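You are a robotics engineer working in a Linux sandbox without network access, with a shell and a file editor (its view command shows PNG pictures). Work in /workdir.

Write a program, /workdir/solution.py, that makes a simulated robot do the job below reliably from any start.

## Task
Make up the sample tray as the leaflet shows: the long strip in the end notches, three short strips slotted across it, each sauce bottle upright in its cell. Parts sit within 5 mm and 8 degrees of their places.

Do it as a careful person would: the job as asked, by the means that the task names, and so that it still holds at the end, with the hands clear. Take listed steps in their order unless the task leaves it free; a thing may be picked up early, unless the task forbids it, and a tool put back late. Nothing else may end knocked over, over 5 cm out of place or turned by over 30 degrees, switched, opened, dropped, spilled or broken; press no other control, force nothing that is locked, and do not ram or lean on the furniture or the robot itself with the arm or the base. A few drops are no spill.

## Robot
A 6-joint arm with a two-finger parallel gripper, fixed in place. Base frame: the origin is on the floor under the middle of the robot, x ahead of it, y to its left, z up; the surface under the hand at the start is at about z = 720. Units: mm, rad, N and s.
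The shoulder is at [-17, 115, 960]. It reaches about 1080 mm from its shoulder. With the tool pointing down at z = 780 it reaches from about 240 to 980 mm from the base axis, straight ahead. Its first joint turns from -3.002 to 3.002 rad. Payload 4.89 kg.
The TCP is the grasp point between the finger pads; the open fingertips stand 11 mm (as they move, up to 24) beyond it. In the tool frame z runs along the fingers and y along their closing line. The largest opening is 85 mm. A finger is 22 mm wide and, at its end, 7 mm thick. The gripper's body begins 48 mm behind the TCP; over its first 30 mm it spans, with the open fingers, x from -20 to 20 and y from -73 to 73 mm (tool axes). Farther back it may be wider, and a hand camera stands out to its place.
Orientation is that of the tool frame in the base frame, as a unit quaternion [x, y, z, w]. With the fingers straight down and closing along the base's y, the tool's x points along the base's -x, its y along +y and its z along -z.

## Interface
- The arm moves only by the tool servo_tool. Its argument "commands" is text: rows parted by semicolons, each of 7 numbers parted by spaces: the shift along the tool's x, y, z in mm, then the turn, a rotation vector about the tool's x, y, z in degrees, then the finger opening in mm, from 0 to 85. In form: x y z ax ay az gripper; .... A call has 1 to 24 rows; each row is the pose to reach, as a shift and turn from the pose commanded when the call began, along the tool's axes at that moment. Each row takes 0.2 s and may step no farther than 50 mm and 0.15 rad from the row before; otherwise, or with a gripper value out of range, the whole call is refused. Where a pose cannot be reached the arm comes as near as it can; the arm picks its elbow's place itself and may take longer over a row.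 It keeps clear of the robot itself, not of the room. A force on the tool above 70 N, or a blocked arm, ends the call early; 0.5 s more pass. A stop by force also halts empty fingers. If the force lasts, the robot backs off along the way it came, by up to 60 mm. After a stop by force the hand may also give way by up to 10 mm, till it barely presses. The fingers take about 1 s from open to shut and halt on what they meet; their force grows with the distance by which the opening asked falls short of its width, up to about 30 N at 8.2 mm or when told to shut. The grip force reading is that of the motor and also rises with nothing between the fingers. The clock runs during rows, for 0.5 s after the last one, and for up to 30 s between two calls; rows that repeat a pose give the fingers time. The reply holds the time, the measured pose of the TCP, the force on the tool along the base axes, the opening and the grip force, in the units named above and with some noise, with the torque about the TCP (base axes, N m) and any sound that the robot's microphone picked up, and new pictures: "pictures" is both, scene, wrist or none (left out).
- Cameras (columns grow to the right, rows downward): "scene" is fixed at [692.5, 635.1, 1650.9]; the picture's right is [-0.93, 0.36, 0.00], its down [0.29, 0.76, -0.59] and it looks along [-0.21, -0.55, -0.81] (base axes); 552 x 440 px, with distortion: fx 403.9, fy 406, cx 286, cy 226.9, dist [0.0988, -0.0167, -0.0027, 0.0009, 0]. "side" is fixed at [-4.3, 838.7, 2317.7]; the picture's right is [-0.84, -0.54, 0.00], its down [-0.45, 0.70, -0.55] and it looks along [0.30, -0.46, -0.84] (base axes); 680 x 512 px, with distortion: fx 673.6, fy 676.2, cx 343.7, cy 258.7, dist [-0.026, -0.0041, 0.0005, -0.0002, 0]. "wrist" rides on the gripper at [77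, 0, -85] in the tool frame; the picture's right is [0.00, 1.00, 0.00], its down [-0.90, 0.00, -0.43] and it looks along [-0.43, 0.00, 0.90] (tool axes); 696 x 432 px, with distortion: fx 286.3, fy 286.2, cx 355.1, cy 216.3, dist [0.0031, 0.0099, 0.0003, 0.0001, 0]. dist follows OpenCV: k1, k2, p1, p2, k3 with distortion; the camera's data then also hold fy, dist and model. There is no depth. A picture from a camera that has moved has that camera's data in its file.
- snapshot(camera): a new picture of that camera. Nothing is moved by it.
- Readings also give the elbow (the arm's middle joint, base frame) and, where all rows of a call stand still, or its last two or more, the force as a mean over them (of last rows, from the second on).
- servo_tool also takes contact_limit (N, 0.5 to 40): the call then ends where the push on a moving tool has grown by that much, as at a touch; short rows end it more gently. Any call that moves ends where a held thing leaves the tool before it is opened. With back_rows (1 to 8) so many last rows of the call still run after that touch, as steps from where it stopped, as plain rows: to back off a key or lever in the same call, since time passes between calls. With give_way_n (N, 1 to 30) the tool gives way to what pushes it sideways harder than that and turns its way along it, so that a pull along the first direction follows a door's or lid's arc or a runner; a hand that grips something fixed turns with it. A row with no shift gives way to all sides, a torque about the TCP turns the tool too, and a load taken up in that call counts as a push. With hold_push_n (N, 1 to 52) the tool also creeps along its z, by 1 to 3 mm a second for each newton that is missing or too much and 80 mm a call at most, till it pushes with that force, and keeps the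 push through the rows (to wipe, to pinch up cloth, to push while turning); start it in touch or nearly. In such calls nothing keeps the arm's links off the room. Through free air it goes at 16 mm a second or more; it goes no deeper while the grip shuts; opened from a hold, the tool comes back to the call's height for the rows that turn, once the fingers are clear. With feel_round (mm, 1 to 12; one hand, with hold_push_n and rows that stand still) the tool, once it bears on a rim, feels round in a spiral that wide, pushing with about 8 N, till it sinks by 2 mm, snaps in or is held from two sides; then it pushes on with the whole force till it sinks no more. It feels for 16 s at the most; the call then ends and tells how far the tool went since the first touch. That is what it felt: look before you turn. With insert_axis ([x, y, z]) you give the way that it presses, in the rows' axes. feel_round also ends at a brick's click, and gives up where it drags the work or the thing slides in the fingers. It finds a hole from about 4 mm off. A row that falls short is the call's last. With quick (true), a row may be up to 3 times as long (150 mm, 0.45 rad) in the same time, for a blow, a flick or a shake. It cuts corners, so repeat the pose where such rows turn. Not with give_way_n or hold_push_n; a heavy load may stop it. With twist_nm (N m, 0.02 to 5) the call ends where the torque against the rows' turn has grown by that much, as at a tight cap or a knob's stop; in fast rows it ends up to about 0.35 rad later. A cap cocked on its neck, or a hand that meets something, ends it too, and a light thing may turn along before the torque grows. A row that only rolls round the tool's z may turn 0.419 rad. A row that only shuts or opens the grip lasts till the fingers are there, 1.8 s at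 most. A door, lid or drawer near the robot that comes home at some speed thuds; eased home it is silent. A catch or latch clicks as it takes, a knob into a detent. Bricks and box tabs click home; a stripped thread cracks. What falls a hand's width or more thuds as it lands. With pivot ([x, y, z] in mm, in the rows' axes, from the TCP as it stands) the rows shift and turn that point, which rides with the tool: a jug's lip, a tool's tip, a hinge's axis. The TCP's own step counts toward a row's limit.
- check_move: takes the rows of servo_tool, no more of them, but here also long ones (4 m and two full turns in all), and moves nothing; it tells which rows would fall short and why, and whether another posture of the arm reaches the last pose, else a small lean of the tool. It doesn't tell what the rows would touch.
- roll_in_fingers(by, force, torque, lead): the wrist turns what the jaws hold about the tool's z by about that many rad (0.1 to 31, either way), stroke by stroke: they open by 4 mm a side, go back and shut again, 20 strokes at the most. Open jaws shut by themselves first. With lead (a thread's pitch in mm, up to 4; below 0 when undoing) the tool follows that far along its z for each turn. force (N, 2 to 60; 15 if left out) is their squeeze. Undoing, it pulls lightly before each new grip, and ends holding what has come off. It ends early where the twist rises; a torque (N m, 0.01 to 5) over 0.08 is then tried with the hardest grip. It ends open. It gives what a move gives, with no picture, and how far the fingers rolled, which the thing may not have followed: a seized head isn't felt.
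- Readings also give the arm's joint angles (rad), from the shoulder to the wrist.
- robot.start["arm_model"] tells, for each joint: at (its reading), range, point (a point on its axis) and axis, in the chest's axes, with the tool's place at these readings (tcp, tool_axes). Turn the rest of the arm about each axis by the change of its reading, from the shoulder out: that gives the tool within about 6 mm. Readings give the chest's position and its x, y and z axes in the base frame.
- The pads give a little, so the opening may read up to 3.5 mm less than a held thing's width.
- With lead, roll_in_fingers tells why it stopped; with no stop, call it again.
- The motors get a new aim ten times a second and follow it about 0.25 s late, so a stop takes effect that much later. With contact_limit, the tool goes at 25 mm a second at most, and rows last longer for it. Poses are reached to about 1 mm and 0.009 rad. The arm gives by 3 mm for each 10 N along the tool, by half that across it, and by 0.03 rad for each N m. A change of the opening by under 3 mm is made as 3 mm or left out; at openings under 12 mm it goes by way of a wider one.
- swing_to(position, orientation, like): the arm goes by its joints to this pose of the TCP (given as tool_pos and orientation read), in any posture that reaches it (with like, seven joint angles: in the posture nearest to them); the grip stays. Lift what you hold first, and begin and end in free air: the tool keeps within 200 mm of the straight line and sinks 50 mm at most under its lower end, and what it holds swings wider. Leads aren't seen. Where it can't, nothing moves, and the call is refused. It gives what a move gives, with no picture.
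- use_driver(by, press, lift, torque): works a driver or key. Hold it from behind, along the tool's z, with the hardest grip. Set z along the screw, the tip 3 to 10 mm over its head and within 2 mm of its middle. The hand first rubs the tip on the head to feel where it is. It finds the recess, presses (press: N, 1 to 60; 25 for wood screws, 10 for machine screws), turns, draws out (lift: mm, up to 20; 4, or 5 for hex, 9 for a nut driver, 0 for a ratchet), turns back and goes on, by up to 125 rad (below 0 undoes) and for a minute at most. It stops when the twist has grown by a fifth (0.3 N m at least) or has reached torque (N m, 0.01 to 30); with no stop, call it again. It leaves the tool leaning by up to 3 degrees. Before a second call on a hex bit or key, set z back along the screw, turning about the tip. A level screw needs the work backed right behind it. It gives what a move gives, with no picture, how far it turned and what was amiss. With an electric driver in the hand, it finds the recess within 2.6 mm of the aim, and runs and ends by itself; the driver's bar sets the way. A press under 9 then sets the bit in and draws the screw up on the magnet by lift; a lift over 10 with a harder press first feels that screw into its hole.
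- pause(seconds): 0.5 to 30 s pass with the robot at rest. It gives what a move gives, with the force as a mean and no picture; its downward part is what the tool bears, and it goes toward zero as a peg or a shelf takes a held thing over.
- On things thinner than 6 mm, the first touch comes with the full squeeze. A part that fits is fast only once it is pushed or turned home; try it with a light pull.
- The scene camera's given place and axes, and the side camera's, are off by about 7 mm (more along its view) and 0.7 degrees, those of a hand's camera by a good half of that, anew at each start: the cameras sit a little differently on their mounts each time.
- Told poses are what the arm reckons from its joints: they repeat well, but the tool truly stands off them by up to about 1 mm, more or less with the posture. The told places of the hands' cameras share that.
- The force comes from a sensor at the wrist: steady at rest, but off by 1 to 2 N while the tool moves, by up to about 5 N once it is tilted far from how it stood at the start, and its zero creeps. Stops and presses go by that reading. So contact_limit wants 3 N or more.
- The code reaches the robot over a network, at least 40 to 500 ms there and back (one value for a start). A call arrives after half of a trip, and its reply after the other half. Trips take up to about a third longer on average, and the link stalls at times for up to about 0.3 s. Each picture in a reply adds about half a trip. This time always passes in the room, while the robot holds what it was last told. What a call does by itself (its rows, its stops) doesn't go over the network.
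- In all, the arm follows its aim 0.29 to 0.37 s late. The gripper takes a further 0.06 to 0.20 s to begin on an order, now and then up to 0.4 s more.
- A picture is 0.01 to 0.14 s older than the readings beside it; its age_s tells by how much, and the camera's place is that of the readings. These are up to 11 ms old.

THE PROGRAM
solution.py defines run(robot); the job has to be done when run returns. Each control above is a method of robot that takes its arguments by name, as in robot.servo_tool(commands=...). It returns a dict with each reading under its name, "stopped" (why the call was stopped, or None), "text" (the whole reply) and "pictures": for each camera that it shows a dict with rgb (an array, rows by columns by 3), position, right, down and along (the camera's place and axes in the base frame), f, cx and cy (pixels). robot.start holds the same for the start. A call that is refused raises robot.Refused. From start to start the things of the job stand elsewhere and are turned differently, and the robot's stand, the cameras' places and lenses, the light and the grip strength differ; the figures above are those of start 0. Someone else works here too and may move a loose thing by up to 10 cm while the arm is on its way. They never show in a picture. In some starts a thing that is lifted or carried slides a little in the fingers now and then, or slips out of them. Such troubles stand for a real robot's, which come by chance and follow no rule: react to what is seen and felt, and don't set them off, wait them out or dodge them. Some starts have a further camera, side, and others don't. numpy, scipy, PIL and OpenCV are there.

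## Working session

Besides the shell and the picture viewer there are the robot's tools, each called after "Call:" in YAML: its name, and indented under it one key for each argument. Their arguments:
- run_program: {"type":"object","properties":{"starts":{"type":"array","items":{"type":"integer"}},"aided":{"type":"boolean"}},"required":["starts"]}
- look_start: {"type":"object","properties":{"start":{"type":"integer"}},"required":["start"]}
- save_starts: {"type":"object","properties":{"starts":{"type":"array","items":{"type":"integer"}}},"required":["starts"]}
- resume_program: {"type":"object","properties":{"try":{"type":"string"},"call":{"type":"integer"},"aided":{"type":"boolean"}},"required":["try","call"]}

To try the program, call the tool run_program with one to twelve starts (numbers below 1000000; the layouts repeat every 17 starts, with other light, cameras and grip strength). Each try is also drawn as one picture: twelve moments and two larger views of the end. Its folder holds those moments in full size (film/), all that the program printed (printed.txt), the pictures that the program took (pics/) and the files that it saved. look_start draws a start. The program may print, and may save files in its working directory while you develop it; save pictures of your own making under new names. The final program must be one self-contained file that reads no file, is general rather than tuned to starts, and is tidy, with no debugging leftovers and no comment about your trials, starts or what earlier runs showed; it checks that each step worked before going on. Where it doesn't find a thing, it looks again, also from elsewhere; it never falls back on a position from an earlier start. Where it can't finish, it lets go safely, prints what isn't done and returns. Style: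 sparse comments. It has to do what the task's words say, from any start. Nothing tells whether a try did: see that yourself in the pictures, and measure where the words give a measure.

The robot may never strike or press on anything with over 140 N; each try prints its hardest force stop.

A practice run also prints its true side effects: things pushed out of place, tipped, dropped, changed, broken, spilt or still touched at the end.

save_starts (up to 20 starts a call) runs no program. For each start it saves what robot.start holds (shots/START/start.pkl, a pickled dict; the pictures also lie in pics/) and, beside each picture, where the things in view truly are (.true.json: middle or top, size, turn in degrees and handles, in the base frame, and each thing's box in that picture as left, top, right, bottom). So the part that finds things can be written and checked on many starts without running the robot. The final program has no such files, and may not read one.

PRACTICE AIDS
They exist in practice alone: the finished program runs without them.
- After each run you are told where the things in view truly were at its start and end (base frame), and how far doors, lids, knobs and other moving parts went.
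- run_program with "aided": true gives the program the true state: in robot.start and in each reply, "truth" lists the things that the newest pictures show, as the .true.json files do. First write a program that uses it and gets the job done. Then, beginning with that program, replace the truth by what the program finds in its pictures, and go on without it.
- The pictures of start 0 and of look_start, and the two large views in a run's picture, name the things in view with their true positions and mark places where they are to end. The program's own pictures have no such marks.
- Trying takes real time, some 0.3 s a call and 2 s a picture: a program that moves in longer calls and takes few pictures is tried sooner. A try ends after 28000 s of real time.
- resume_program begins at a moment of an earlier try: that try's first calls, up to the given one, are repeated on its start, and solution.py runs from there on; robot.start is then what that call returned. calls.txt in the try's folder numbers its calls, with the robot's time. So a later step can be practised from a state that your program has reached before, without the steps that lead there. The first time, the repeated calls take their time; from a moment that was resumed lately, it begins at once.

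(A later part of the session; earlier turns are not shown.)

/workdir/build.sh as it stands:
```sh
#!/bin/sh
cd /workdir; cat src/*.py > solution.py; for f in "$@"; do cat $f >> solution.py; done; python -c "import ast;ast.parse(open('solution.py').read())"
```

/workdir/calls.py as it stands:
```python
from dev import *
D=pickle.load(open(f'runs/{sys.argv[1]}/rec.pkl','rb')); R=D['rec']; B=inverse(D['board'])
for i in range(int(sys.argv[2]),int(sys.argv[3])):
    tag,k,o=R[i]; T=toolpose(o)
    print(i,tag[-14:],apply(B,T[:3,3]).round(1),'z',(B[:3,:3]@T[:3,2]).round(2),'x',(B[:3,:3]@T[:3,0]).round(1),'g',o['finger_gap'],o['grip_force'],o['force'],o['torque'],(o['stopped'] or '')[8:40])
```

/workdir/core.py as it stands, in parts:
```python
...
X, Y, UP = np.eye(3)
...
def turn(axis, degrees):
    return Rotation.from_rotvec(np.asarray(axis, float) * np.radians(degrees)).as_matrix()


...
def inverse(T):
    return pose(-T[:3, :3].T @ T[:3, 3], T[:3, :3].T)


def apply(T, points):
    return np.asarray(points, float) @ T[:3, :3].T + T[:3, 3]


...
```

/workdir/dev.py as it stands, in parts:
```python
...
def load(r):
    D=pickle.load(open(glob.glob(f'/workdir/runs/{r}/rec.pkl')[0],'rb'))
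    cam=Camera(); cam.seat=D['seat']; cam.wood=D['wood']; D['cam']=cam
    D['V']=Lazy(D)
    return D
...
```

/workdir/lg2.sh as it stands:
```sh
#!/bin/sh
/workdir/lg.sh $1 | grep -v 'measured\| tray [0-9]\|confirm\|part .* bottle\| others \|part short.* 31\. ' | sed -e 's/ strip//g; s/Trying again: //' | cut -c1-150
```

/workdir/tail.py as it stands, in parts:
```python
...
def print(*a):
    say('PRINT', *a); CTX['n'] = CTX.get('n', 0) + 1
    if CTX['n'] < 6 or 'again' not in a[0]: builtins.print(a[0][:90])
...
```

```bash
cd /workdir; cat src/f_work.py
```

```text
# ---------------------------------------------------------------- the job

class Grip:
    """A way to take a part: the tool's pose in the part's frame, the opening to come with, and the width held."""

    def __init__(self, T, opening, width):
        self.pose, self.opening, self.width = T, opening, width
        self.by_edges = width == STRIP_HIGH


def top_grips(thing):
    """Grips from above on a part that stands."""
    if thing.is_bottle:
        return [Grip(pose((0, 0, 109), turn(UP, yaw) @ DOWN), 48, 2 * CAP_R) for yaw in range(0, 360, 15)]
    # A short strip is held beside its slot, so that the fingers pass the long strip.
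    hold = pose((20 * (thing.shape is SHORT), 26, 0), ON_EDGE.T @ DOWN)
    return [Grip(pose(R=turn(Y, yaw)) @ hold, 20, STRIP_THICK) for yaw in (0, 180)]


def side_grips(bottle, holds, leans):
    """Grips on a bottle that has fallen. A lean below zero comes from the nozzle's side."""
    overhead = [UP] if abs(bottle.top[2]) < 0.9 else [turn(UP, yaw) @ X for yaw in range(0, 360, 45)]
    for side, (along, short, opening, width), lean in product(unit(np.cross(bottle.top, overhead)), holds, leans):
        z = turn(side, lean) @ np.cross(bottle.top, side)
        for x in np.outer([1, -1] if abs(lean) < 40 else [np.sign(lean)], np.cross(side, z)):
            tool = pose(apply(bottle.pose, along * UP) - short * z, np.c_[x, np.cross(z, x), z])
            yield Grip(inverse(bottle.pose) @ tool, opening, width)


def face_grips(strip, sides=(0,), skews=(0,)):
    """Grips on a fallen strip's faces, over its top edge (side 0), an end (90, 270) or its bottom edge (180)."""
    for opening, side, skew, flip, overlap in product((28, 16), sides, skews, (0, 180), (16, 24)):
        out, shifts = (strip.shape.length / 2, (0, -15, 15)) if side % 180 else (STRIP_HIGH / 2, (-20, 20, -30, 30))
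        for shift in shifts:
            edge = pose(R=turn(UP, side)) @ pose((shift, out, 0), turn(UP, skew))
            yield Grip(edge @ pose((0, tip_length(0) - overlap, 0), turn(Y, flip) @ ON_EDGE.T @ DOWN), opening, STRIP_THICK)


def edge_grips(strip):
    """Light grips across a strip that lies, by its long edges."""
    face_up = pose(R=turn(Y, 180 * (strip.pose[2, 2] < 0)))
    return [Grip(face_up @ pose((x, 0, tip_length(68)), turn(UP, yaw) @ DOWN), 68, STRIP_HIGH)
            for x in (0, -15, 15, -28, 28) for yaw in (0, 180)]


# Holds on a fallen bottle: how far along it, how far the TCP stays short of its axis, the opening, the width.
BODY_HOLD, CAP_HOLD = (46, 5.5, 57, 2 * BODY_R), (97, 5.5, 34, 2 * CAP_R)
TIGHT_HOLDS = [(along, short, 2 * r + 6, 2 * r) for short in (5.5, 14)
               for along, r in ((46, BODY_R), (62, BODY_R), (16, BODY_R), (96, CAP_R), (100, CAP_R))]
NUDGES = [(0, 0), (0, 1), (0, -1), (1, 0), (-1, 0), (1.4, 1.4), (-1.4, -1.4), (1.4, -1.4), (-1.4, 1.4), (0, 2.2), (0, -2.2), (2.6, 0), (-2.6, 0)]


class Job(Bench):
    def __init__(self, robot):
        super().__init__(Arm(robot))
        self.taken_at = None
        self.tried, self.redone, self.misses = [], [], Counter()

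    def merit(self, T, room, enough=6):
        """Ranks tool poses: first by room, then by how little the hand has to turn."""
        turned = Rotation.from_matrix(T[:3, :3].T @ self.board[:3, :3] @ DOWN).magnitude()
        return min(room, enough) - 0.3 * turned

    def ranked(self, thing, grips, least):
        """The grips that there is room for: the best first, and those already tried last."""
        rated = []
        for k, grip in enumerate(grips):
            T = thing.pose @ grip.pose
            merit = self.merit(T, self.hand_room(T, grip.opening, thing, not grip.by_edges, grip.width))
            tries = sum(apart(T, P) < 10 and abs(T - P)[:3, :3].max() < 0.12 for P in self.tried)
            if merit > least:
                rated.append((3 * tries - merit + 1e-3 * k, grip))
        return [grip for _, grip in sorted(rated, key=lambda r: r[0])]

    def take(self, thing, grip):
        arm, tool = self.arm, thing.pose @ grip.pose
        self.tried.append(tool)
        arm.travel(tool @ pose((0, 0, -50)), self.headroom, grip.opening)
        if arm.move(tool @ pose((0, 0, 4 * grip.by_edges)), step=4, touch=5):
            if (inverse(tool) @ arm.tool)[2, 3] < -3:
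                raise Setback(f"the fingers met something short of the {thing.name}")
            arm.move(arm.aim @ pose((0, 0, -1.5)))
        # Card buckles when it is squeezed edge to edge, so that grip only just closes on it.
        arm.move(opening=STRIP_HIGH - 2 if grip.by_edges else 0)
        if not max(grip.width - 5, 1.2) < arm.gap < grip.width + 3:
            raise Setback(f"the fingers missed the {thing.name}")
        self.loose.remove(thing)
        self.taken_at = arm.aim, grip.opening
        arm.held = Thing(thing.shape, inverse(arm.aim) @ thing.pose)
        arm.held.pose[1, 3] = 0
        arm.shift(30 * UP, step=8)
        self.check_hold()
        self.misses[thing.shape] = 0

    def release(self, opening, look=False):
        arm = self.arm
        arm.held = None
        arm.move(opening=opening)
        arm.move(arm.aim @ pose((0, 0, -60)), step=12, look=look)

    def set_down(self, tool, opening):
        """Lowers the held part till it rests, and lets go."""
        arm = self.arm
        self.carry(shifted(tool, 25 * UP))
        self.check_hold()
        if arm.move(shifted(tool, -6 * UP), step=3, touch=4):
            arm.shift(UP)
        thing = arm.held.moved(tool)
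        self.release(opening)
        self.loose.append(thing)
        return thing

    def clear_hand(self):
        """Puts back what is still held, and draws the hand away."""
        arm = self.arm
        if arm.holds():
            return self.set_down(*self.taken_at)
        if arm.held:
            arm.held, self.fell_at = None, arm.tool[:3, 3]
        if self.board is not None and arm.tool[2, 3] < self.headroom:
            with suppress(Setback):
                self.release(min(arm.gap + 10, 85))
            arm.aim = arm.tool

    def seat_pose(self, place):
        """Where the tool has to be for the held part to sit in its place."""
        arm, target = self.arm, self.tray @ place.pose
        turns = [turn(UP, yaw) for yaw in range(0, 360, 15)] if place.is_bottle else [np.eye(3), turn(Y, 180)]
        poses = [target @ pose(R=R) @ inverse(arm.held.pose) for R in turns]
        return max(poses, key=lambda T: self.merit(T, self.hand_room(T, arm.gap + 8), enough=3))

    def insert(self, place):
        """Carries the held part over its place and feels it in. Returns how far above its seat the hand stopped."""
        arm = self.arm
        rise, slack, nudge = (82, 24, 2) if place.is_bottle else (70, 15, 1.1)
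        view = self.carry(shifted(self.seat_pose(place), rise * UP), look=True)
        self.check_hold()
        self.follow_tray([view])
        seat = self.seat_pose(place)
        if apart(arm.aim, shifted(seat, rise * UP)) > 5:
            self.carry(shifted(seat, rise * UP))
        lift = rise
        for x, y in NUDGES:
            aim = shifted(seat, nudge * (seat[:3, :2] @ [x, y]) * [1, 1, 0])
            arm.move(shifted(aim, lift * UP))
            self.check_hold()
            touched = arm.move(shifted(aim, -4 * UP), step=4, touch=4.5)
            short = arm.tool[2, 3] - seat[2, 3]
            if short < slack:
                if place.is_bottle:
                    # Going back to the cell's middle also straightens a short strip that stood askew.
                    arm.move(shifted(seat, (arm.aim[2, 3] - seat[2, 3] + 1.5 * touched) * UP), step=4)
                self.release(33 if place.is_bottle else 14, look=True)
                return short
            lift = short + 4
            arm.shift(4 * UP)
        raise Setback(f"the {place.name} does not go in")

    def press_home(self, place):
        """Pushes a strip down with the shut fingertips on both sides of its middle; true if it is down."""
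        arm, strip, proud = self.arm, place.moved(self.tray), []
        yaw = (heading((inverse(self.board) @ strip.pose)[:3, 2]) + 90) % 180 - 90
        for side in (1, -1):
            spot = apply(strip.pose, (side * (70 if strip.shape is LONG else 22), STRIP_HIGH / 2, 0))
            tool = pose(spot + tip_length(0) * UP, self.board[:3, :3] @ turn(UP, yaw) @ DOWN)
            arm.travel(shifted(tool, 25 * UP), tool[2, 3], 0)
            arm.move(shifted(tool, -8 * UP), step=3, touch=12)
            proud.append(arm.tool[2, 3] - tool[2, 3])
        arm.shift(30 * UP)
        return np.abs(proud).max() < 3

    def confirm(self, place):
        """Checks that pictures show the part in its place; where the first leaves doubt, it looks from both sides."""
        views = [self.arm.view()] if place.is_bottle else self.tray_views([(0, -20, 20)])
        self.follow_tray(views)
        seen = self.measure(place, views)
        if seen.support < 0.55 or self.offset(place, seen) > 3:
            self.judge(place, self.tray_views(((0, -25, -20), (0, 5, 20))), 0.4)

    def judge(self, place, views, least):
        """Takes a place as empty again if its part is not seen there, or if its bottle has to be set once more."""
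        seen = self.measure(place, views)
        if seen.support < least:
            self.filled.remove(place)
            raise Setback(f"the {place.name} is not in its place")
        if place.is_bottle and self.offset(place, seen) > 3.3 and self.redone.count(place) < 3:
            self.redone.append(place)
            self.filled.remove(place)
            self.loose.append(seen)

    def offset(self, place, seen):
        return np.linalg.norm(seen.middle - place.moved(self.tray).middle)

    def shift_to(self, thing, grip, poses, margin=22, then=None):
        """Moves the part to the first of these poses that leaves room, also for the next grip; false if there is none."""
        for T in poses:
            there = Thing(thing.shape, T)
            tool = there.pose @ grip.pose
            if (self.room(there.spheres(), thing, floor=False) > margin and self.hand_room(tool, grip.opening, thing, floor=False) > 5
                    and (then is None or then(there))):
                self.take(thing, grip)
                self.set_down(tool, grip.opening)
                return True
        return False

    def make_room(self, thing, within):
        """Stands the upright bottle that is nearest to the thing somewhere else; false if none is within that distance."""
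        def distance(bottle):
            return thing.distance(bottle.spheres()[:, :3]).min()

        in_tray = {place.moved(self.tray): place for place in self.filled}
        bottle = min((t for t in [*in_tray, *self.loose] if t.is_bottle and t.upright), key=distance, default=None)
        if bottle is None or distance(bottle) > within:
            return False
        if bottle in in_tray:
            self.filled.remove(in_tray[bottle])
            self.loose.append(bottle)
        self.inspect(bottle)
        spots = [T @ pose(R=self.board[:3, :3].T @ bottle.pose[:3, :3]) for T in self.free_spots((0, -260, 0), [0])]
        spots = [T for T in spots if thing.distance(T[:3, 3]) > 130]
        return any(self.shift_to(bottle, grip, spots) for grip in self.ranked(bottle, top_grips(bottle), -3)[:1])

    def righting_grips(self, bottle):
        grips = [*side_grips(bottle, [BODY_HOLD], [-45]), *side_grips(bottle, [CAP_HOLD], [-90, -65])]
        return self.ranked(bottle, grips, 3 if self.over_tray(bottle.middle, 20) else 0.5)

    def stand_up(self, bottle):
        """Stands a fallen bottle up, or else lays it in the open, where that can be done."""
        def lay_down(holds, least):
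            for grip in self.ranked(bottle, side_grips(bottle, holds, (20, 30, 10, 0, -20, 45)), least)[:3]:
                back = -unit(grip.pose[:3, 2] * [1, 1, 0])
                laid = pose((-BOTTLE_HIGH / 2, 0, BODY_R), np.array([UP, np.cross(back, UP), back]))
                if self.shift_to(bottle, grip, [T @ laid for T in spots], then=self.righting_grips):
                    return True
            return False

        spots = self.free_spots((-20, -230, 0), (-90, 90, 180, 0, -45, 45))
        standing = [T @ pose(R=swing(bottle.top, UP) @ bottle.pose[:3, :3]) for T in spots]
        on_tray = self.over_tray(bottle.middle, 20)
        if not (any(self.shift_to(bottle, grip, standing) for grip in self.righting_grips(bottle)[:3])
                or lay_down([BODY_HOLD], 3 * on_tray) or lay_down(TIGHT_HOLDS, 2 * on_tray)):
            if self.make_room(bottle, 70):
                return self.stand_up(bottle)
            if not lay_down(TIGHT_HOLDS, -3 * min(self.misses[bottle.shape], 3)):
                raise Setback(f"there is no room to take the {bottle.name}")
        if on_tray:
            self.survey()

    def slide(self, strip):
        """Draws a strip under the fingertips to where it lies flat with room beside it; false if it can't."""
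        arm, end = self.arm, strip.shape.length / 2 - 15
        holds = sorted(apply(strip.pose, corners((0, -end, end), (0, -17, 17), [0])), key=lambda p: round(p[2] - strip.middle[2]))
        room = min(self.room(strip.spheres(), strip), 0) - 1.5
        for distance, bearing in product((30, 60, 100) if abs(strip.pose[2, 2]) > 0.8 else (), range(0, 360, 30)):
            way = turn(UP, bearing) @ self.board[:3, 0] * distance
            flat = Thing(strip.shape, self.flattened(shifted(strip.pose, way)))
            under = np.min([t.distance(flat.spheres()[:, :3]) for t in self.floor()], 0)
            steps = [pose(way * share) for share in (0, 0.2, 0.4, 0.7, 1)]
            if (abs(under - STRIP_THICK / 2).max() > 1 or self.room(flat.spheres(), strip, floor=False) < 12
                    or any(self.room(strip.moved(step).spheres(), strip) < room for step in steps)):
                continue
            for hold, yaw in product(holds[:5], (0, 90, -90)):
                tool = pose(hold + tip_length(0) * UP, self.board[:3, :3] @ turn(UP, yaw) @ DOWN)
                if all(self.hand_room(step @ tool, 0, strip, floor=False) > 3 for step in steps):
                    arm.travel(shifted(tool, 25 * UP), self.headroom, 0)
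                    arm.move(shifted(tool, -4 * UP), step=3, touch=4)
                    arm.shift(way, step=5, push=4)
                    arm.shift(30 * UP, step=12)
                    strip.pose, self.fell_at, self.misses[strip.shape] = flat.pose, flat.middle, 0
                    return True
        return False

    def lay_over_edge(self, strip, least):
        """Takes a strip by its long edges and lays it with its top edge over the table's edge, beside the board."""
        flat = pose(STRIP_THICK / 2 * UP, turn(UP, 90) @ turn(Y, 180 * (strip.pose[2, 2] < 0)))
        beside = BOARD_SIZE[1] / 2 + strip.shape.length / 2 + 25
        poses = [self.board @ pose((TABLE_EDGE + 11, beside + y, -BOARD_THICK), turn(UP, yaw)) @ flat
                 for yaw, y in product((28, 20, 38), (0, 25))]
        grips = [g for g in edge_grips(strip) if self.hand_room(strip.pose @ g.pose, g.opening, strip) > least + 0.3]
        return any(self.shift_to(strip, grip, poses, 8, lambda there: self.ranked(there, face_grips(there), 4))
                   for grip in self.ranked(strip, grips, least))

    def topple(self, strip, least):
        """Takes a strip by its faces at any edge, and lets it sink flat in the open."""
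        for grip in self.ranked(strip, face_grips(strip, (0, 90, 180, 270), (0, -30, 30)), least)[:3]:
            leaning = pose(R=turn(X, 45) @ DOWN @ grip.pose[:3, :3].T)
            leaning[2, 3] = -apply(leaning, strip.shape.points)[:, 2].min()
            if self.shift_to(strip, grip, [T @ leaning for T in self.free_spots((-80, 150, 0), (0, 180, 90, -90))]):
                self.fell_at = self.loose[-1].middle
                self.survey()
                return True
        return False

    def lay_out(self, strip):
        """Brings a fallen strip a step nearer to where its top edge can be taken; after a miss, in another way."""
        ways = [(self.lay_over_edge, 0), (self.topple, 0), (self.slide,), (self.lay_over_edge, -5), (self.topple, -5)]
        first = (self.misses[strip.shape] - 1) % len(ways)
        if not (any(way(strip, *least) for way, *least in ways[first:] + ways[:first]) or self.make_room(strip, 70)):
            raise Setback(f"there is no room to take the {strip.name}")

    def ready_grips(self, thing):
        """Grips with which the part can go straight into the tray."""
        if thing.upright:
            return self.ranked(thing, top_grips(thing), -3)
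        return [] if thing.is_bottle else self.ranked(thing, face_grips(thing), 0.5)

    def advance(self, places):
        """Does the next thing that is needed to fill one of these places."""
        def rank(pair):
            place, thing = pair
            stray = self.over_tray(thing.middle, 20) or not (thing.is_bottle or self.in_rail(thing))
            # Of lying bottles the one nearest the table's edge goes first, so that no neighbour is rolled toward it.
            lying = 0 if thing.upright else apply(inverse(self.board), thing.middle)[0] - TABLE_EDGE + 50
            return (self.offset(place, thing) > 12, not stray, self.misses[thing.shape] // 2, lying,
                    places.index(place), apart(thing.pose, self.tray))

        pairs = [(place, thing) for place in places for thing in self.loose if thing.shape is place.shape]
        if not pairs:
            raise Setback(f"no {places[0].name} is to be seen")
        place, thing = min(pairs, key=rank)
        fallen = [t for t in self.loose if t.is_bottle and not t.upright and self.over_tray(t.middle, 20)]
        if thing.upright and self.offset(place, thing) < 3:
            self.loose.remove(thing)
        elif not (fallen or place.is_bottle) and self.make_room(place.moved(self.tray), 30):
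            return
        elif not self.bring(fallen[0] if fallen else thing, place):
            return
        self.filled.append(place)
        self.confirm(place)

    def bring(self, thing, place):
        """Puts the part in its place; false if it could only be brought a step nearer to that."""
        self.misses[thing.shape] += 1
        self.inspect(thing)
        grips = self.ready_grips(thing) if thing.shape is place.shape else []
        if not grips:
            (self.stand_up if thing.is_bottle else self.lay_out)(thing)
            return False
        self.take(thing, grips[0])
        short = self.insert(place)
        if not (place.is_bottle or short < 2 or self.press_home(place)):
            raise Setback(f"the {place.name} does not go down")
        return True

    def review(self):
        views = self.tray_views(((0, -20, 22), (0, -20, -22), (0, 12, -22), (0, 12, 22)), 280)
        self.follow_tray(views)
        for place in PLACES:
            self.judge(place, views, 0.25)

    def work(self):
        """Goes on till the tray is made up, or till many steps in a row have brought it no further."""
        next_look, most, idle = self.get_bearings, 0, 0
        while idle < 20:
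            try:
                if next_look:
                    self.clear_hand()
                    next_look()
                    next_look = None
                if self.open_places():
                    self.advance(self.open_places())
                if not self.open_places():
                    self.review()
                    if not self.open_places():
                        return
            except (Setback, self.arm.robot.Refused) as setback:
                print(f"Trying again: {setback}")
                next_look = next_look or self.survey
            most, idle = (len(self.filled), 0) if len(self.filled) > most else (most, idle + 1)
        with suppress(Setback, self.arm.robot.Refused):
            self.clear_hand()
            self.arm.shift(max(self.arm.robot.start["tool_pos"][2] - self.arm.aim[2, 3], 0) * UP)


def run(robot):
    job = Job(robot)
    job.work()
    missing = [place.name for place in PLACES if place not in job.filled]
    print("Not in the tray: " + ", ".join(missing) if missing else "The tray is made up.")
```

```bash
cd /workdir; cp -r src src_v24; ./build.sh; wc -l solution.py
```

```text
1464 solution.py
```

Call:
run_program:
  starts: [116,203]

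```text
start 116: the program ran to its end; ended at 664 s after 300 calls; force stops 0; side effects: none; picture: runs/025_start116/film.png
truly, at the start (base frame, mm): long divider strip middle [665.0, 417.0, 763.0], turned 0.0 degrees; short divider strip middle [635.0, 467.0, 763.0], turned 0.0 degrees; short divider strip middle [635.0, 517.0, 763.0], turned 0.0 degrees; short divider strip middle [635.0, 567.0, 763.0], turned 0.0 degrees; red sauce bottle middle [592.0, 25.0, 794.0], turned 151.0 degrees; yellow sauce bottle middle [594.0, -84.0, 794.0], turned 83.0 degrees; green sauce bottle middle [653.0, -316.0, 740.0], turned 177.0 degrees; white sauce bottle middle [747.0, 45.0, 794.0], turned 135.0 degrees; red sauce bottle middle [609.0, -321.0, 740.0], turned -164.0 degrees; yellow sauce bottle middle [602.0, -160.0, 794.0], turned -40.0 degrees; green sauce bottle middle [655.0, -88.0, 794.0], turned -90.0 degrees; white sauce bottle middle [578.0, 112.0, 794.0], turned 169.0 degrees
truly, at the end (base frame, mm): long divider strip middle [700.0, 182.0, 765.0], turned -89.0 degrees; short divider strip middle [701.0, 135.0, 765.0], turned 0.0 degrees; short divider strip middle [701.0, 182.0, 765.0], turned 1.0 degrees; short divider strip middle [700.0, 229.0, 765.0], turned 0.0 degrees; red sauce bottle middle [724.0, 252.0, 798.0], turned 152.0 degrees; yellow sauce bottle middle [723.0, 205.0, 798.0], turned 78.0 degrees; green sauce bottle middle [676.0, 206.0, 798.0], turned -95.0 degrees; white sauce bottle middle [676.0, 253.0, 798.0], turned 135.0 degrees; red sauce bottle middle [677.0, 111.0, 798.0], turned -15.0 degrees; yellow sauce bottle middle [677.0, 158.0, 798.0], turned -42.0 degrees; green sauce bottle middle [724.0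, 159.0, 798.0], turned -90.0 degrees; white sauce bottle middle [724.0, 112.0, 798.0], turned 168.0 degrees; white sample tray middle [700.0, 182.0, 753.0], turned -90.0 degrees; bottle work board middle [675.0, 182.0, 733.0], turned -90.0 degrees; sample tray leaflet middle [989.0, 168.0, 853.0], turned -81.0 degrees; rubber ball middle [760.0, -168.0, 754.0], turned -90.0 degrees
truly, parts that move: lid left corner tab turns from 85 (shut) to 0 (open) degrees: -0 at the start, -0 to -0 on the way, -0 at the end; lid left corner tab turns from 85 (shut) to 0 (open) degrees: -0 at the start, -0 to -0 on the way, -0 at the end; lid left corner tab turns from 85 (shut) to 0 (open) degrees: -0 at the start, -0 to -0 on the way, -0 at the end
Trying again: stopped in row 5: the held thing left the tool; the commanded pose is now the measured one
The tray is made up.

start 203: the program ran to its end; ended at 431 s after 212 calls; force stops 0; side effects: none; picture: runs/025_start203/film.png
truly, at the start (base frame, mm): long divider strip middle [715.0, 367.0, 763.0], turned 0.0 degrees; short divider strip middle [685.0, 417.0, 763.0], turned 0.0 degrees; short divider strip middle [685.0, 467.0, 763.0], turned 0.0 degrees; short divider strip middle [685.0, 517.0, 763.0], turned 0.0 degrees; red sauce bottle middle [790.0, -58.0, 794.0], turned -90.0 degrees; yellow sauce bottle middle [614.0, -125.0, 794.0], turned -173.0 degrees; green sauce bottle middle [607.0, -252.0, 794.0], turned 151.0 degrees; white sauce bottle middle [614.0, -61.0, 794.0], turned 18.0 degrees; red sauce bottle middle [683.0, -239.0, 794.0], turned 77.0 degrees; yellow sauce bottle middle [790.0, -138.0, 794.0], turned -90.0 degrees; green sauce bottle middle [705.0,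 -138.0, 794.0], turned -90.0 degrees; white sauce bottle middle [631.0, 67.0, 794.0], turned 9.0 degrees; bottle work board middle [725.0, 132.0, 733.0], turned -90.0 degrees; white sample tray middle [750.0, 132.0, 753.0], turned -90.0 degrees
truly, at the end (base frame, mm): long divider strip middle [750.0, 131.0, 765.0], turned 90.0 degrees; short divider strip middle [749.0, 85.0, 765.0], turned 0.0 degrees; short divider strip middle [749.0, 131.0, 765.0], turned 0.0 degrees; short divider strip middle [749.0, 178.0, 765.0], turned 0.0 degrees; red sauce bottle middle [773.0, 202.0, 798.0], turned -90.0 degrees; yellow sauce bottle middle [725.0, 108.0, 798.0], turned -173.0 degrees; green sauce bottle middle [726.0, 156.0, 798.0], turned 151.0 degrees; white sauce bottle middle [727.0, 202.0, 798.0], turned 16.0 degrees; red sauce bottle middle [726.0, 62.0, 798.0], turned 76.0 degrees; yellow sauce bottle middle [774.0, 155.0, 798.0], turned -90.0 degrees; green sauce bottle middle [773.0, 108.0, 798.0], turned -90.0 degrees; white sauce bottle middle [772.0, 61.0, 798.0], turned 10.0 degrees; white sample tray middle [750.0, 132.0, 753.0], turned -90.0 degrees; bottle work board middle [725.0, 132.0, 733.0], turned -90.0 degrees; rubber ball middle [810.0, -218.0, 754.0], turned -90.0 degrees; sample tray leaflet middle [1076.0, 198.0, 853.0], turned -108.0 degrees
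truly, parts that move: lid left corner tab turns from 85 (shut) to 0 (open) degrees: -0 at the start, -0 to -0 on the way, -0 at the end; lid left corner tab turns from 85 (shut) to 0 (open) degrees: -0 at the start, -0 to -0 on the way, -0 at the end
The tray is made up.
```

```bash
cd /workdir; cat lg3.sh; cat res.py | head -40; cat dev.py; cat t27.py; ./lg3.sh 024_start8 | grep -v 's_in' | grep -n -i -E 'FORCED|stop|PRINT|grip open|stand_up' | head -60
```

```text
#!/bin/sh
/workdir/lg2.sh $1 | grep -v 'inspected\|survey\|get_bear\|part long.* 31\. \|insert ' | sed -e 's/ top \[/ [/g; s/tilt /t/g; s/| .*//; s/; the commanded pose is//' | grep -v '^ *[~^]\|^ File\|^ [a-z]' | cut -c1-125
import sys,glob,pickle,numpy as np
for f in sorted(glob.glob(f'/workdir/runs/{sys.argv[1]}*/log.txt')):
    L=open(f).read().split('\n'); print('==',f.split('/')[3],L[-2][:40])
    last=None
    for l in L:
        if 'FORCED' in l or ('PRINT' in l and 'forced drop' not in l) or 'make_room' in l or 'Error' in l:
            l=' '.join(l.replace('Trying again: ','').replace('PRINT','').replace("'",'').split())[:110]
            if l.split(' ',1)[1]!=last: print('  ',l)
            last=l.split(' ',1)[1]
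import glob,pickle,sys,numpy as np,cv2
np.set_printoptions(suppress=True,precision=2,linewidth=170)
SRC=''.join(open(f).read() for f in sorted(glob.glob('/workdir/src/*.py')))
exec(compile(SRC,'core.py','exec')); open('/workdir/core.py','w').write(SRC)
def rec(r): return pickle.load(open(glob.glob(f'/workdir/runs/{r}/rec.pkl')[0],'rb'))
def toolpose(o): return pose(o['tool_pos'],Rotation.from_quat(o['orientation']).as_matrix())
def mkview(o,cam): return View(o['pictures']['wrist'],cam,toolpose(o),o['finger_gap'])
def save(ims,n=3,name='/workdir/pics/m.png'):
    ims=[np.clip(i,0,255).astype(np.uint8) for i in ims]; ims=[np.dstack([i]*3) if i.ndim==2 else i for i in ims]
    while len(ims)%n: ims.append(ims[0]*0)
    cv2.imwrite(name,np.vstack([np.hstack(ims[i:i+n]) for i in range(0,len(ims),n)])[...,::-1])
def trueboard(R):
    L=[t for t in R[0][1]['truth'] if 'long' in t['name']][0]; B=turn(UP,L['yaw']); o=np.array(L['centre'])+B@[35,-235,0]; o[2]=732
    return pose(o-B@[25,0,0],B)
RUNS=['007_start34','007_start43','008_start41','008_start46','008_start48','008_start49']
class Lazy:
    def __init__(s,D): s.D=D; s.k=[i for i,(t,k,o) in enumerate(D['rec']) if 'wrist' in o['pictures']]
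    def __iter__(s): return iter(s.k)
    def __getitem__(s,i):
        o=dict(s.D['rec'][i][2]); p=o['pictures']['wrist']; o['pictures']={'wrist':dict(p,rgb=cv2.imdecode(p['rgb'],1))}
        return mkview(o,s.D['cam'])
    def items(s): return ((i,s[i]) for i in s.k)
def load(r):
    D=pickle.load(open(glob.glob(f'/workdir/runs/{r}/rec.pkl')[0],'rb'))
    cam=Camera(); cam.seat=D['seat']; cam.wood=D['wood']; D['cam']=cam
    D['V']=Lazy(D)
    return D
def draw(v,shape,T,reach=2,im=None,among=()):
    im=v.rgb.copy() if im is None else im
    p,n,o,px,s=edges(v,shape,T,reach,among)
    if len(p):
        for q,k,oo,pp in zip(v.project(p),s,o,px):
            cv2.circle(im,tuple(np.round(q).astype(int).tolist()),1,(0,255,255) if k>.5 and abs(oo)<pp+.4 else (255,0,255),-1)
    return im
class FakeRobot:
    class Refused(Exception): pass
    def __init__(s,D): s.start=D['rec'][0][2]
def fakejob(D):
    j=Job(FakeRobot(D)); j.board=D['board']; j.tray=D['tray']; j.arm.camera=D['cam']; return j
from dev import *
import itertools
for r in sys.argv[1:]:
    D=load(r); j=fakejob(D); R=D['rec']
    groups=[(t,[i for i,_ in g]) for t,g in itertools.groupby([(i,R[i][0]) for i in range(len(R))],key=lambda x:x[1])]
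    n=0
    for t,idx in groups:
        if t not in('survey','review'): continue
        n+=1
        if n>4 and t=='survey': continue
        idx=[i for i in idx if 'wrist' in R[i][2]['pictures']]
        idx=idx[5:7] if t=='survey' else idx[:4]
        V=[D['V'][i] for i in idx]
        tr=R[idx[-1]][2]['truth']; j.tray=D['tray']
        j.filled=[p for p in PLACES if not p.is_bottle or any('sauce' in x['name'] and np.linalg.norm(np.array(x['centre'])-p.moved(j.tray).middle)<10 for x in tr)]
        j.tray,s=j.fit_tray(V,j.tray,(8,4,2,1.5))
        there=[int(any('div' in x['name'] and ('long' in x['name'])==(p.shape is LONG) and np.linalg.norm(np.array(x['centre'])-p.moved(j.tray).middle)<5 for x in tr)) for p in PLACES[:4]]
        out=[]
        for p in PLACES[:4]:
            m=j.measure(p,V); cnt=sum(len(edges(v,p.shape,m.pose,1.5,j.around(m.middle,p))[0]) for v in V)
            out.append('%.2f/%d'%(m.support,cnt))
        print(r,t,idx[0],len(j.filled)-4,there,out)
2: 26 stop row 19 touch tcp [25.2 0. 59. ] F [-0.1, -0.2, 1.3] gap 2.7
4: 43 stop row 19 touch tcp [ 45.4 -47.1 58.6] F [0.5, -0.8, 1.7] gap 2.7
6: 63 stop row 19 touch tcp [45.2 -0.4 59.1] F [-0.3, -0.9, 1.0] gap 2.7
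8: 82 stop row 19 touch tcp [45. 46.3 58.8] F [0.2, -0.3, 1.3] gap 2.7
10: 99 stop row 22 touch tcp [ 48.7 70.4 112.8] F [0.4, -1.3, 0.3] gap 25.7
12:114 FORCED ['yel [ 65 12 123] t3']
13:115 stop forced drop tcp [ 63.5 15. 194.8] F [0.0, -0.5, 0.4] gap 9.0
14:115 PRINT forced drop
16:120 stop row 4 touch tcp [ 56.6 -278. 131.6] F [-0.4, -0.7, 0.9] gap 7.4
18:142 stop row 22 touch tcp [ 48.8 23.4 111.9] F [-0.1, -0.9, 0.7] gap 26.1
20:157 FORCED ['gre [191 28 8] t90']
21:158 stop forced drop tcp [ 42.3 -15.6 194.5] F [0.3, -1.0, 0.4] gap 0.0
22:158 PRINT forced drop
24:177 stop row 22 touch tcp [ 48.7 -24.1 112.8] F [-0.8, -0.8, 1.0] gap 25.4
26:191 stop row 8 touch tcp [ 49.2 -70.8 170.4] F [-0.3, -1.4, 1.9] gap 25.7
27:193 FORCED ['whi [ 38 -64 124] t0']
28:194 stop forced drop tcp [ 37.7 -62.9 174.2] F [0.5, -1.1, 0.5] gap 25.7
29:194 PRINT forced drop
31:198 stop row 10 touch tcp [-82.4 -44.7 112.2] F [0.5, -1.1, 1.3] gap 25.7
33:220 stop row 9 touch tcp [ 49.1 -70.5 170.3] F [0.0, -1.2, 0.1] gap 25.7
34:223 stop row 4 touch tcp [ 49.6 -68.1 170.2] F [-0.3, -1.0, -0.6] gap 25.7
35:226 stop row 17 touch tcp [ 49.1 -72.8 113.3] F [0.1, -1.6, 0.8] gap 25.7
37:242 stop row 22 touch tcp [ 1.8 69.8 113. ] F [0.0, -1.0, 0.5] gap 25.4
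39:258 stop row 22 touch tcp [ 1.7 -71.7 114.2] F [0.0, -1.2, 0.6] gap 26.1
40:263 stand_up yellow bottle [ 35.2 -245.6 19. ] [-100 -4 0] s=0.90 err [ 0.8 1. -1. ] t90
41:263 grip open 34 along 102 toolz [ 9. 0. -4.]
44:274 stop row 9 touch tcp [ -25. -247.6 108.9] F [-0.3, 0.9, 0.2] gap 25.7
46:290 stop row 22 touch tcp [ 1.9 -24.7 112.5] F [0.3, -1.4, 0.9] gap 25.7
47:297 stand_up green bottle [189.9 29.1 8.3] [-16 -99 -1] s=0.96 err [-0.8 0.8 0.3] t90
48:297 grip open 34 along 102 toolz [ 2. 9. -4.]
50:299 stop row 4: the force on the tool passed its limit at 70 N (the tcp [176.9 -55.9 44.8] F [-0.9, 2.0, 0.4] gap 34.3
51:312 stand_up green bottle [190.3 29.4 7.8] [-17 -99 1] s=0.95 err [-0.4 1.1 -0.2] t90
52:312 grip open 34 along 102 toolz [ 2. 9. -4.]
54:315 stop row 6 touch tcp [177.5 -41.9 25.4] F [-0.6, 1.9, 0.7] gap 33.9
55:315 PRINT the fingers met something short of the green bottle
56:328 stand_up green bottle [190.5 29.1 7.9] [-17 -99 1] s=0.96 err [-0.2 0.8 -0.1] t90
57:328 grip open 34 along 102 toolz [ 2. 9. -4.]
59:331 stop row 10 touch tcp [180.5 -29.4 19.6] F [-0.8, 2.2, -0.1] gap 33.9
60:331 PRINT the fingers met something short of the green bottle
61:344 stand_up green bottle [190.6 29.2 7.8] [-17 -99 1] s=0.96 err [-0. 0.9 -0.2] t90
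62:344 grip open 34 along 102 toolz [ 2. 9. -4.]
64:347 stop row 12 touch tcp [182.7 -22.5 16.2] F [-0.6, 1.8, 0.0] gap 33.5
65:347 PRINT the fingers met something short of the green bottle
66:360 stand_up green bottle [190.5 29.5 8.2] [-17 -99 1] s=0.97 err [-0.2 1.2 0.2] t90
67:360 grip open 34 along 102 toolz [ 2. 9. -4.]
70:370 stop row 8 touch tcp [ -28. -244.1 109.4] F [-0.9, -1.5, 1.1] gap 25.4
72:387 stop row 22 touch tcp [ 1.4 22.9 113. ] F [0.1, -1.0, 0.2] gap 25.4
74:395 PRINT The tray is made up.
```

```bash
cd /workdir; python calls.py 024_start8 297 300; ls runs/024_start8 runs/024_start8/film; cat runs/024_start8/calls.txt | sed -n '298,302p' | cut -c1-200; python - <<'E'
from dev import *
D=load('024_start8'); R=D['rec']; B=inverse(D['board'])
for i in (0,296,311,327,343,359):
    for k in range(i,i+5):
        tr=R[k][2].get('truth')
        if tr: break
    print(k,[(t['name'][:8],apply(B,t['centre']).round().astype(int).tolist()) for t in tr if 'div' not in t['name']])
E
```

```text
297 stand_up/take [176.2 -56.  172.8] z [ 0.15  0.9  -0.42] x [0.1 0.4 0.9] g 34.3 0.0 [0.0, 2.5, 0.3] [-0.08, 0.01, -0.02] 
298 stand_up/take [176.9 -55.9  44.8] z [ 0.15  0.9  -0.42] x [0.1 0.4 0.9] g 34.3 0.1 [-0.9, 2.0, 0.4] [-0.09, -0.06, -0.14] in row 4: the force on the tool 
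299  [176.7 -55.9  44.6] z [ 0.15  0.9  -0.42] x [0.1 0.4 0.9] g 44.5 0.1 [-1.1, 2.4, 0.5] [-0.12, -0.06, -0.16] 
runs/024_start8:
calls.txt
film
film.png
log.txt
pics
printed.txt
rec.pkl
solution.py

runs/024_start8/film:
00_0s.png
01_41s.png
02_69s.png
03_108s.png
04_160s.png
05_203s.png
06_274s.png
07_345s.png
08_468s.png
09_644s.png
10_720s.png
11_819s.png
298 592.1 s servo_tool
299 593.1 s servo_tool
300 594.5 s servo_tool
301 596.4 s servo_tool
302 597.5 s servo_tool
0 [('red sauc', [-19, -194, 62]), ('yellow s', [-105, -270, 62]), ('green sa', [-79, -378, 62]), ('white sa', [-83, -44, 62]), ('red sauc', [-50, -450, 50]), ('yellow s', [56, -279, 62]), ('green sa', [-9, -321, 62]), ('white sa', [71, -139, 62]), ('white sa', [26, -1, 21]), ('bottle w', [1, -1, 1])]
296 [('red sauc', [49, 69, 66]), ('yellow s', [49, 21, 66]), ('green sa', [49, -25, 66]), ('white sa', [49, -72, 66]), ('red sauc', [2, -73, 66]), ('yellow s', [2, -25, 66]), ('green sa', [191, 28, 8]), ('white sa', [1, 69, 66]), ('sample t', [313, 75, 121]), ('white sa', [26, -2, 21]), ('bottle w', [1, -1, 1]), ('rubber b', [85, -351, 22])]
311 [('red sauc', [49, 69, 66]), ('yellow s', [49, 21, 66]), ('green sa', [49, -25, 66]), ('white sa', [49, -72, 66]), ('red sauc', [2, -73, 66]), ('yellow s', [2, -25, 66]), ('green sa', [191, 28, 8]), ('white sa', [1, 69, 66]), ('sample t', [321, 76, 121]), ('white sa', [26, -2, 21]), ('bottle w', [1, -1, 1]), ('rubber b', [85, -351, 22])]
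327 [('red sauc', [49, 69, 66]), ('yellow s', [49, 21, 66]), ('green sa', [49, -25, 66]), ('white sa', [49, -72, 66]), ('red sauc', [2, -73, 66]), ('yellow s', [2, -25, 66]), ('green sa', [191, 28, 8]), ('white sa', [1, 69, 66]), ('sample t', [327, 79, 121]), ('white sa', [26, -2, 21]), ('bottle w', [1, -1, 1]), ('rubber b', [85, -351, 22])]
343 [('red sauc', [49, 69, 66]), ('yellow s', [49, 21, 66]), ('green sa', [49, -25, 66]), ('white sa', [49, -72, 66]), ('red sauc', [2, -73, 66]), ('yellow s', [2, -25, 66]), ('green sa', [191, 28, 8]), ('white sa', [1, 69, 66]), ('sample t', [330, 80, 121]), ('white sa', [26, -2, 21]), ('bottle w', [1, -1, 1]), ('rubber b', [85, -351, 22])]
359 [('red sauc', [49, 69, 66]), ('yellow s', [49, 21, 66]), ('green sa', [49, -25, 66]), ('white sa', [49, -72, 66]), ('red sauc', [2, -73, 66]), ('yellow s', [2, -25, 66]), ('green sa', [191, 28, 8]), ('white sa', [1, 69, 66]), ('sample t', [332, 81, 121]), ('white sa', [26, -2, 21]), ('bottle w', [1, -1, 1]), ('rubber b', [85, -351, 22])]
```

View /workdir/runs/024_start8/film/09_644s.png

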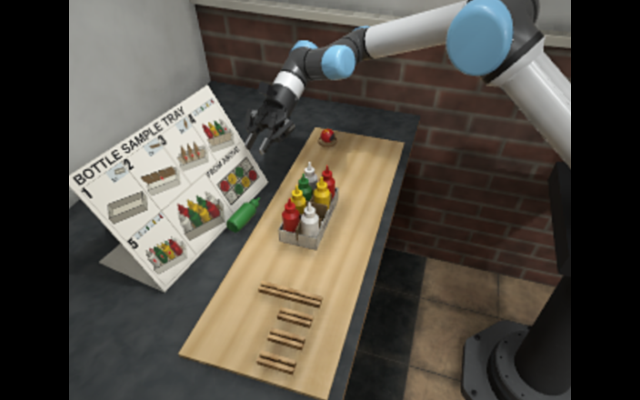

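```bash
cd /workdir; python - <<'E'
from dev import *
import json
D=load('024_start8'); R=D['rec']; B=inverse(D['board'])
for t in R[296][2]['truth']:
    if 'leaf' in t['name'] or 'tray' in t['name']: print(t)
for f in sorted(glob.glob('shots/*/start.pkl'),key=lambda f:int(f.split('/')[1]))[:17]:
    d=f.rsplit('/',1)[0]; T=[]
    for j in glob.glob(d+'/pics/*.true.json'):
        x=json.load(open(j)); T+= x if isinstance(x,list) else x.get('things',[])
    L=[t for t in T if 'long' in t['name']]; F=[t for t in T if 'leaf' in t['name']]
    if L and F:
        L=L[0];F=F[0]; Bm=turn(UP,L['yaw']); o=np.array(L['centre'])+Bm@[10,-235,0]; o[2]=732
        print(d, (Bm.T@(np.array(F['centre'])-o)).round(), F['size'], round(F['yaw']-L['yaw']), F.get('tilt'))
E
```

```text
{'name': 'sample tray leaflet', 'centre': [1037.0, 208.0, 853.0], 'size': [420.0, 193.0, 265.0], 'yaw': -101.0, 'tilt': 0, 'foot_top_z': [720.0, 985.0]}
{'name': 'white sample tray', 'centre': [750.0, 131.0, 753.0], 'size': [191.0, 97.0, 42.0], 'yaw': -90.0, 'tilt': 0, 'foot_top_z': [732.0, 774.0]}
```

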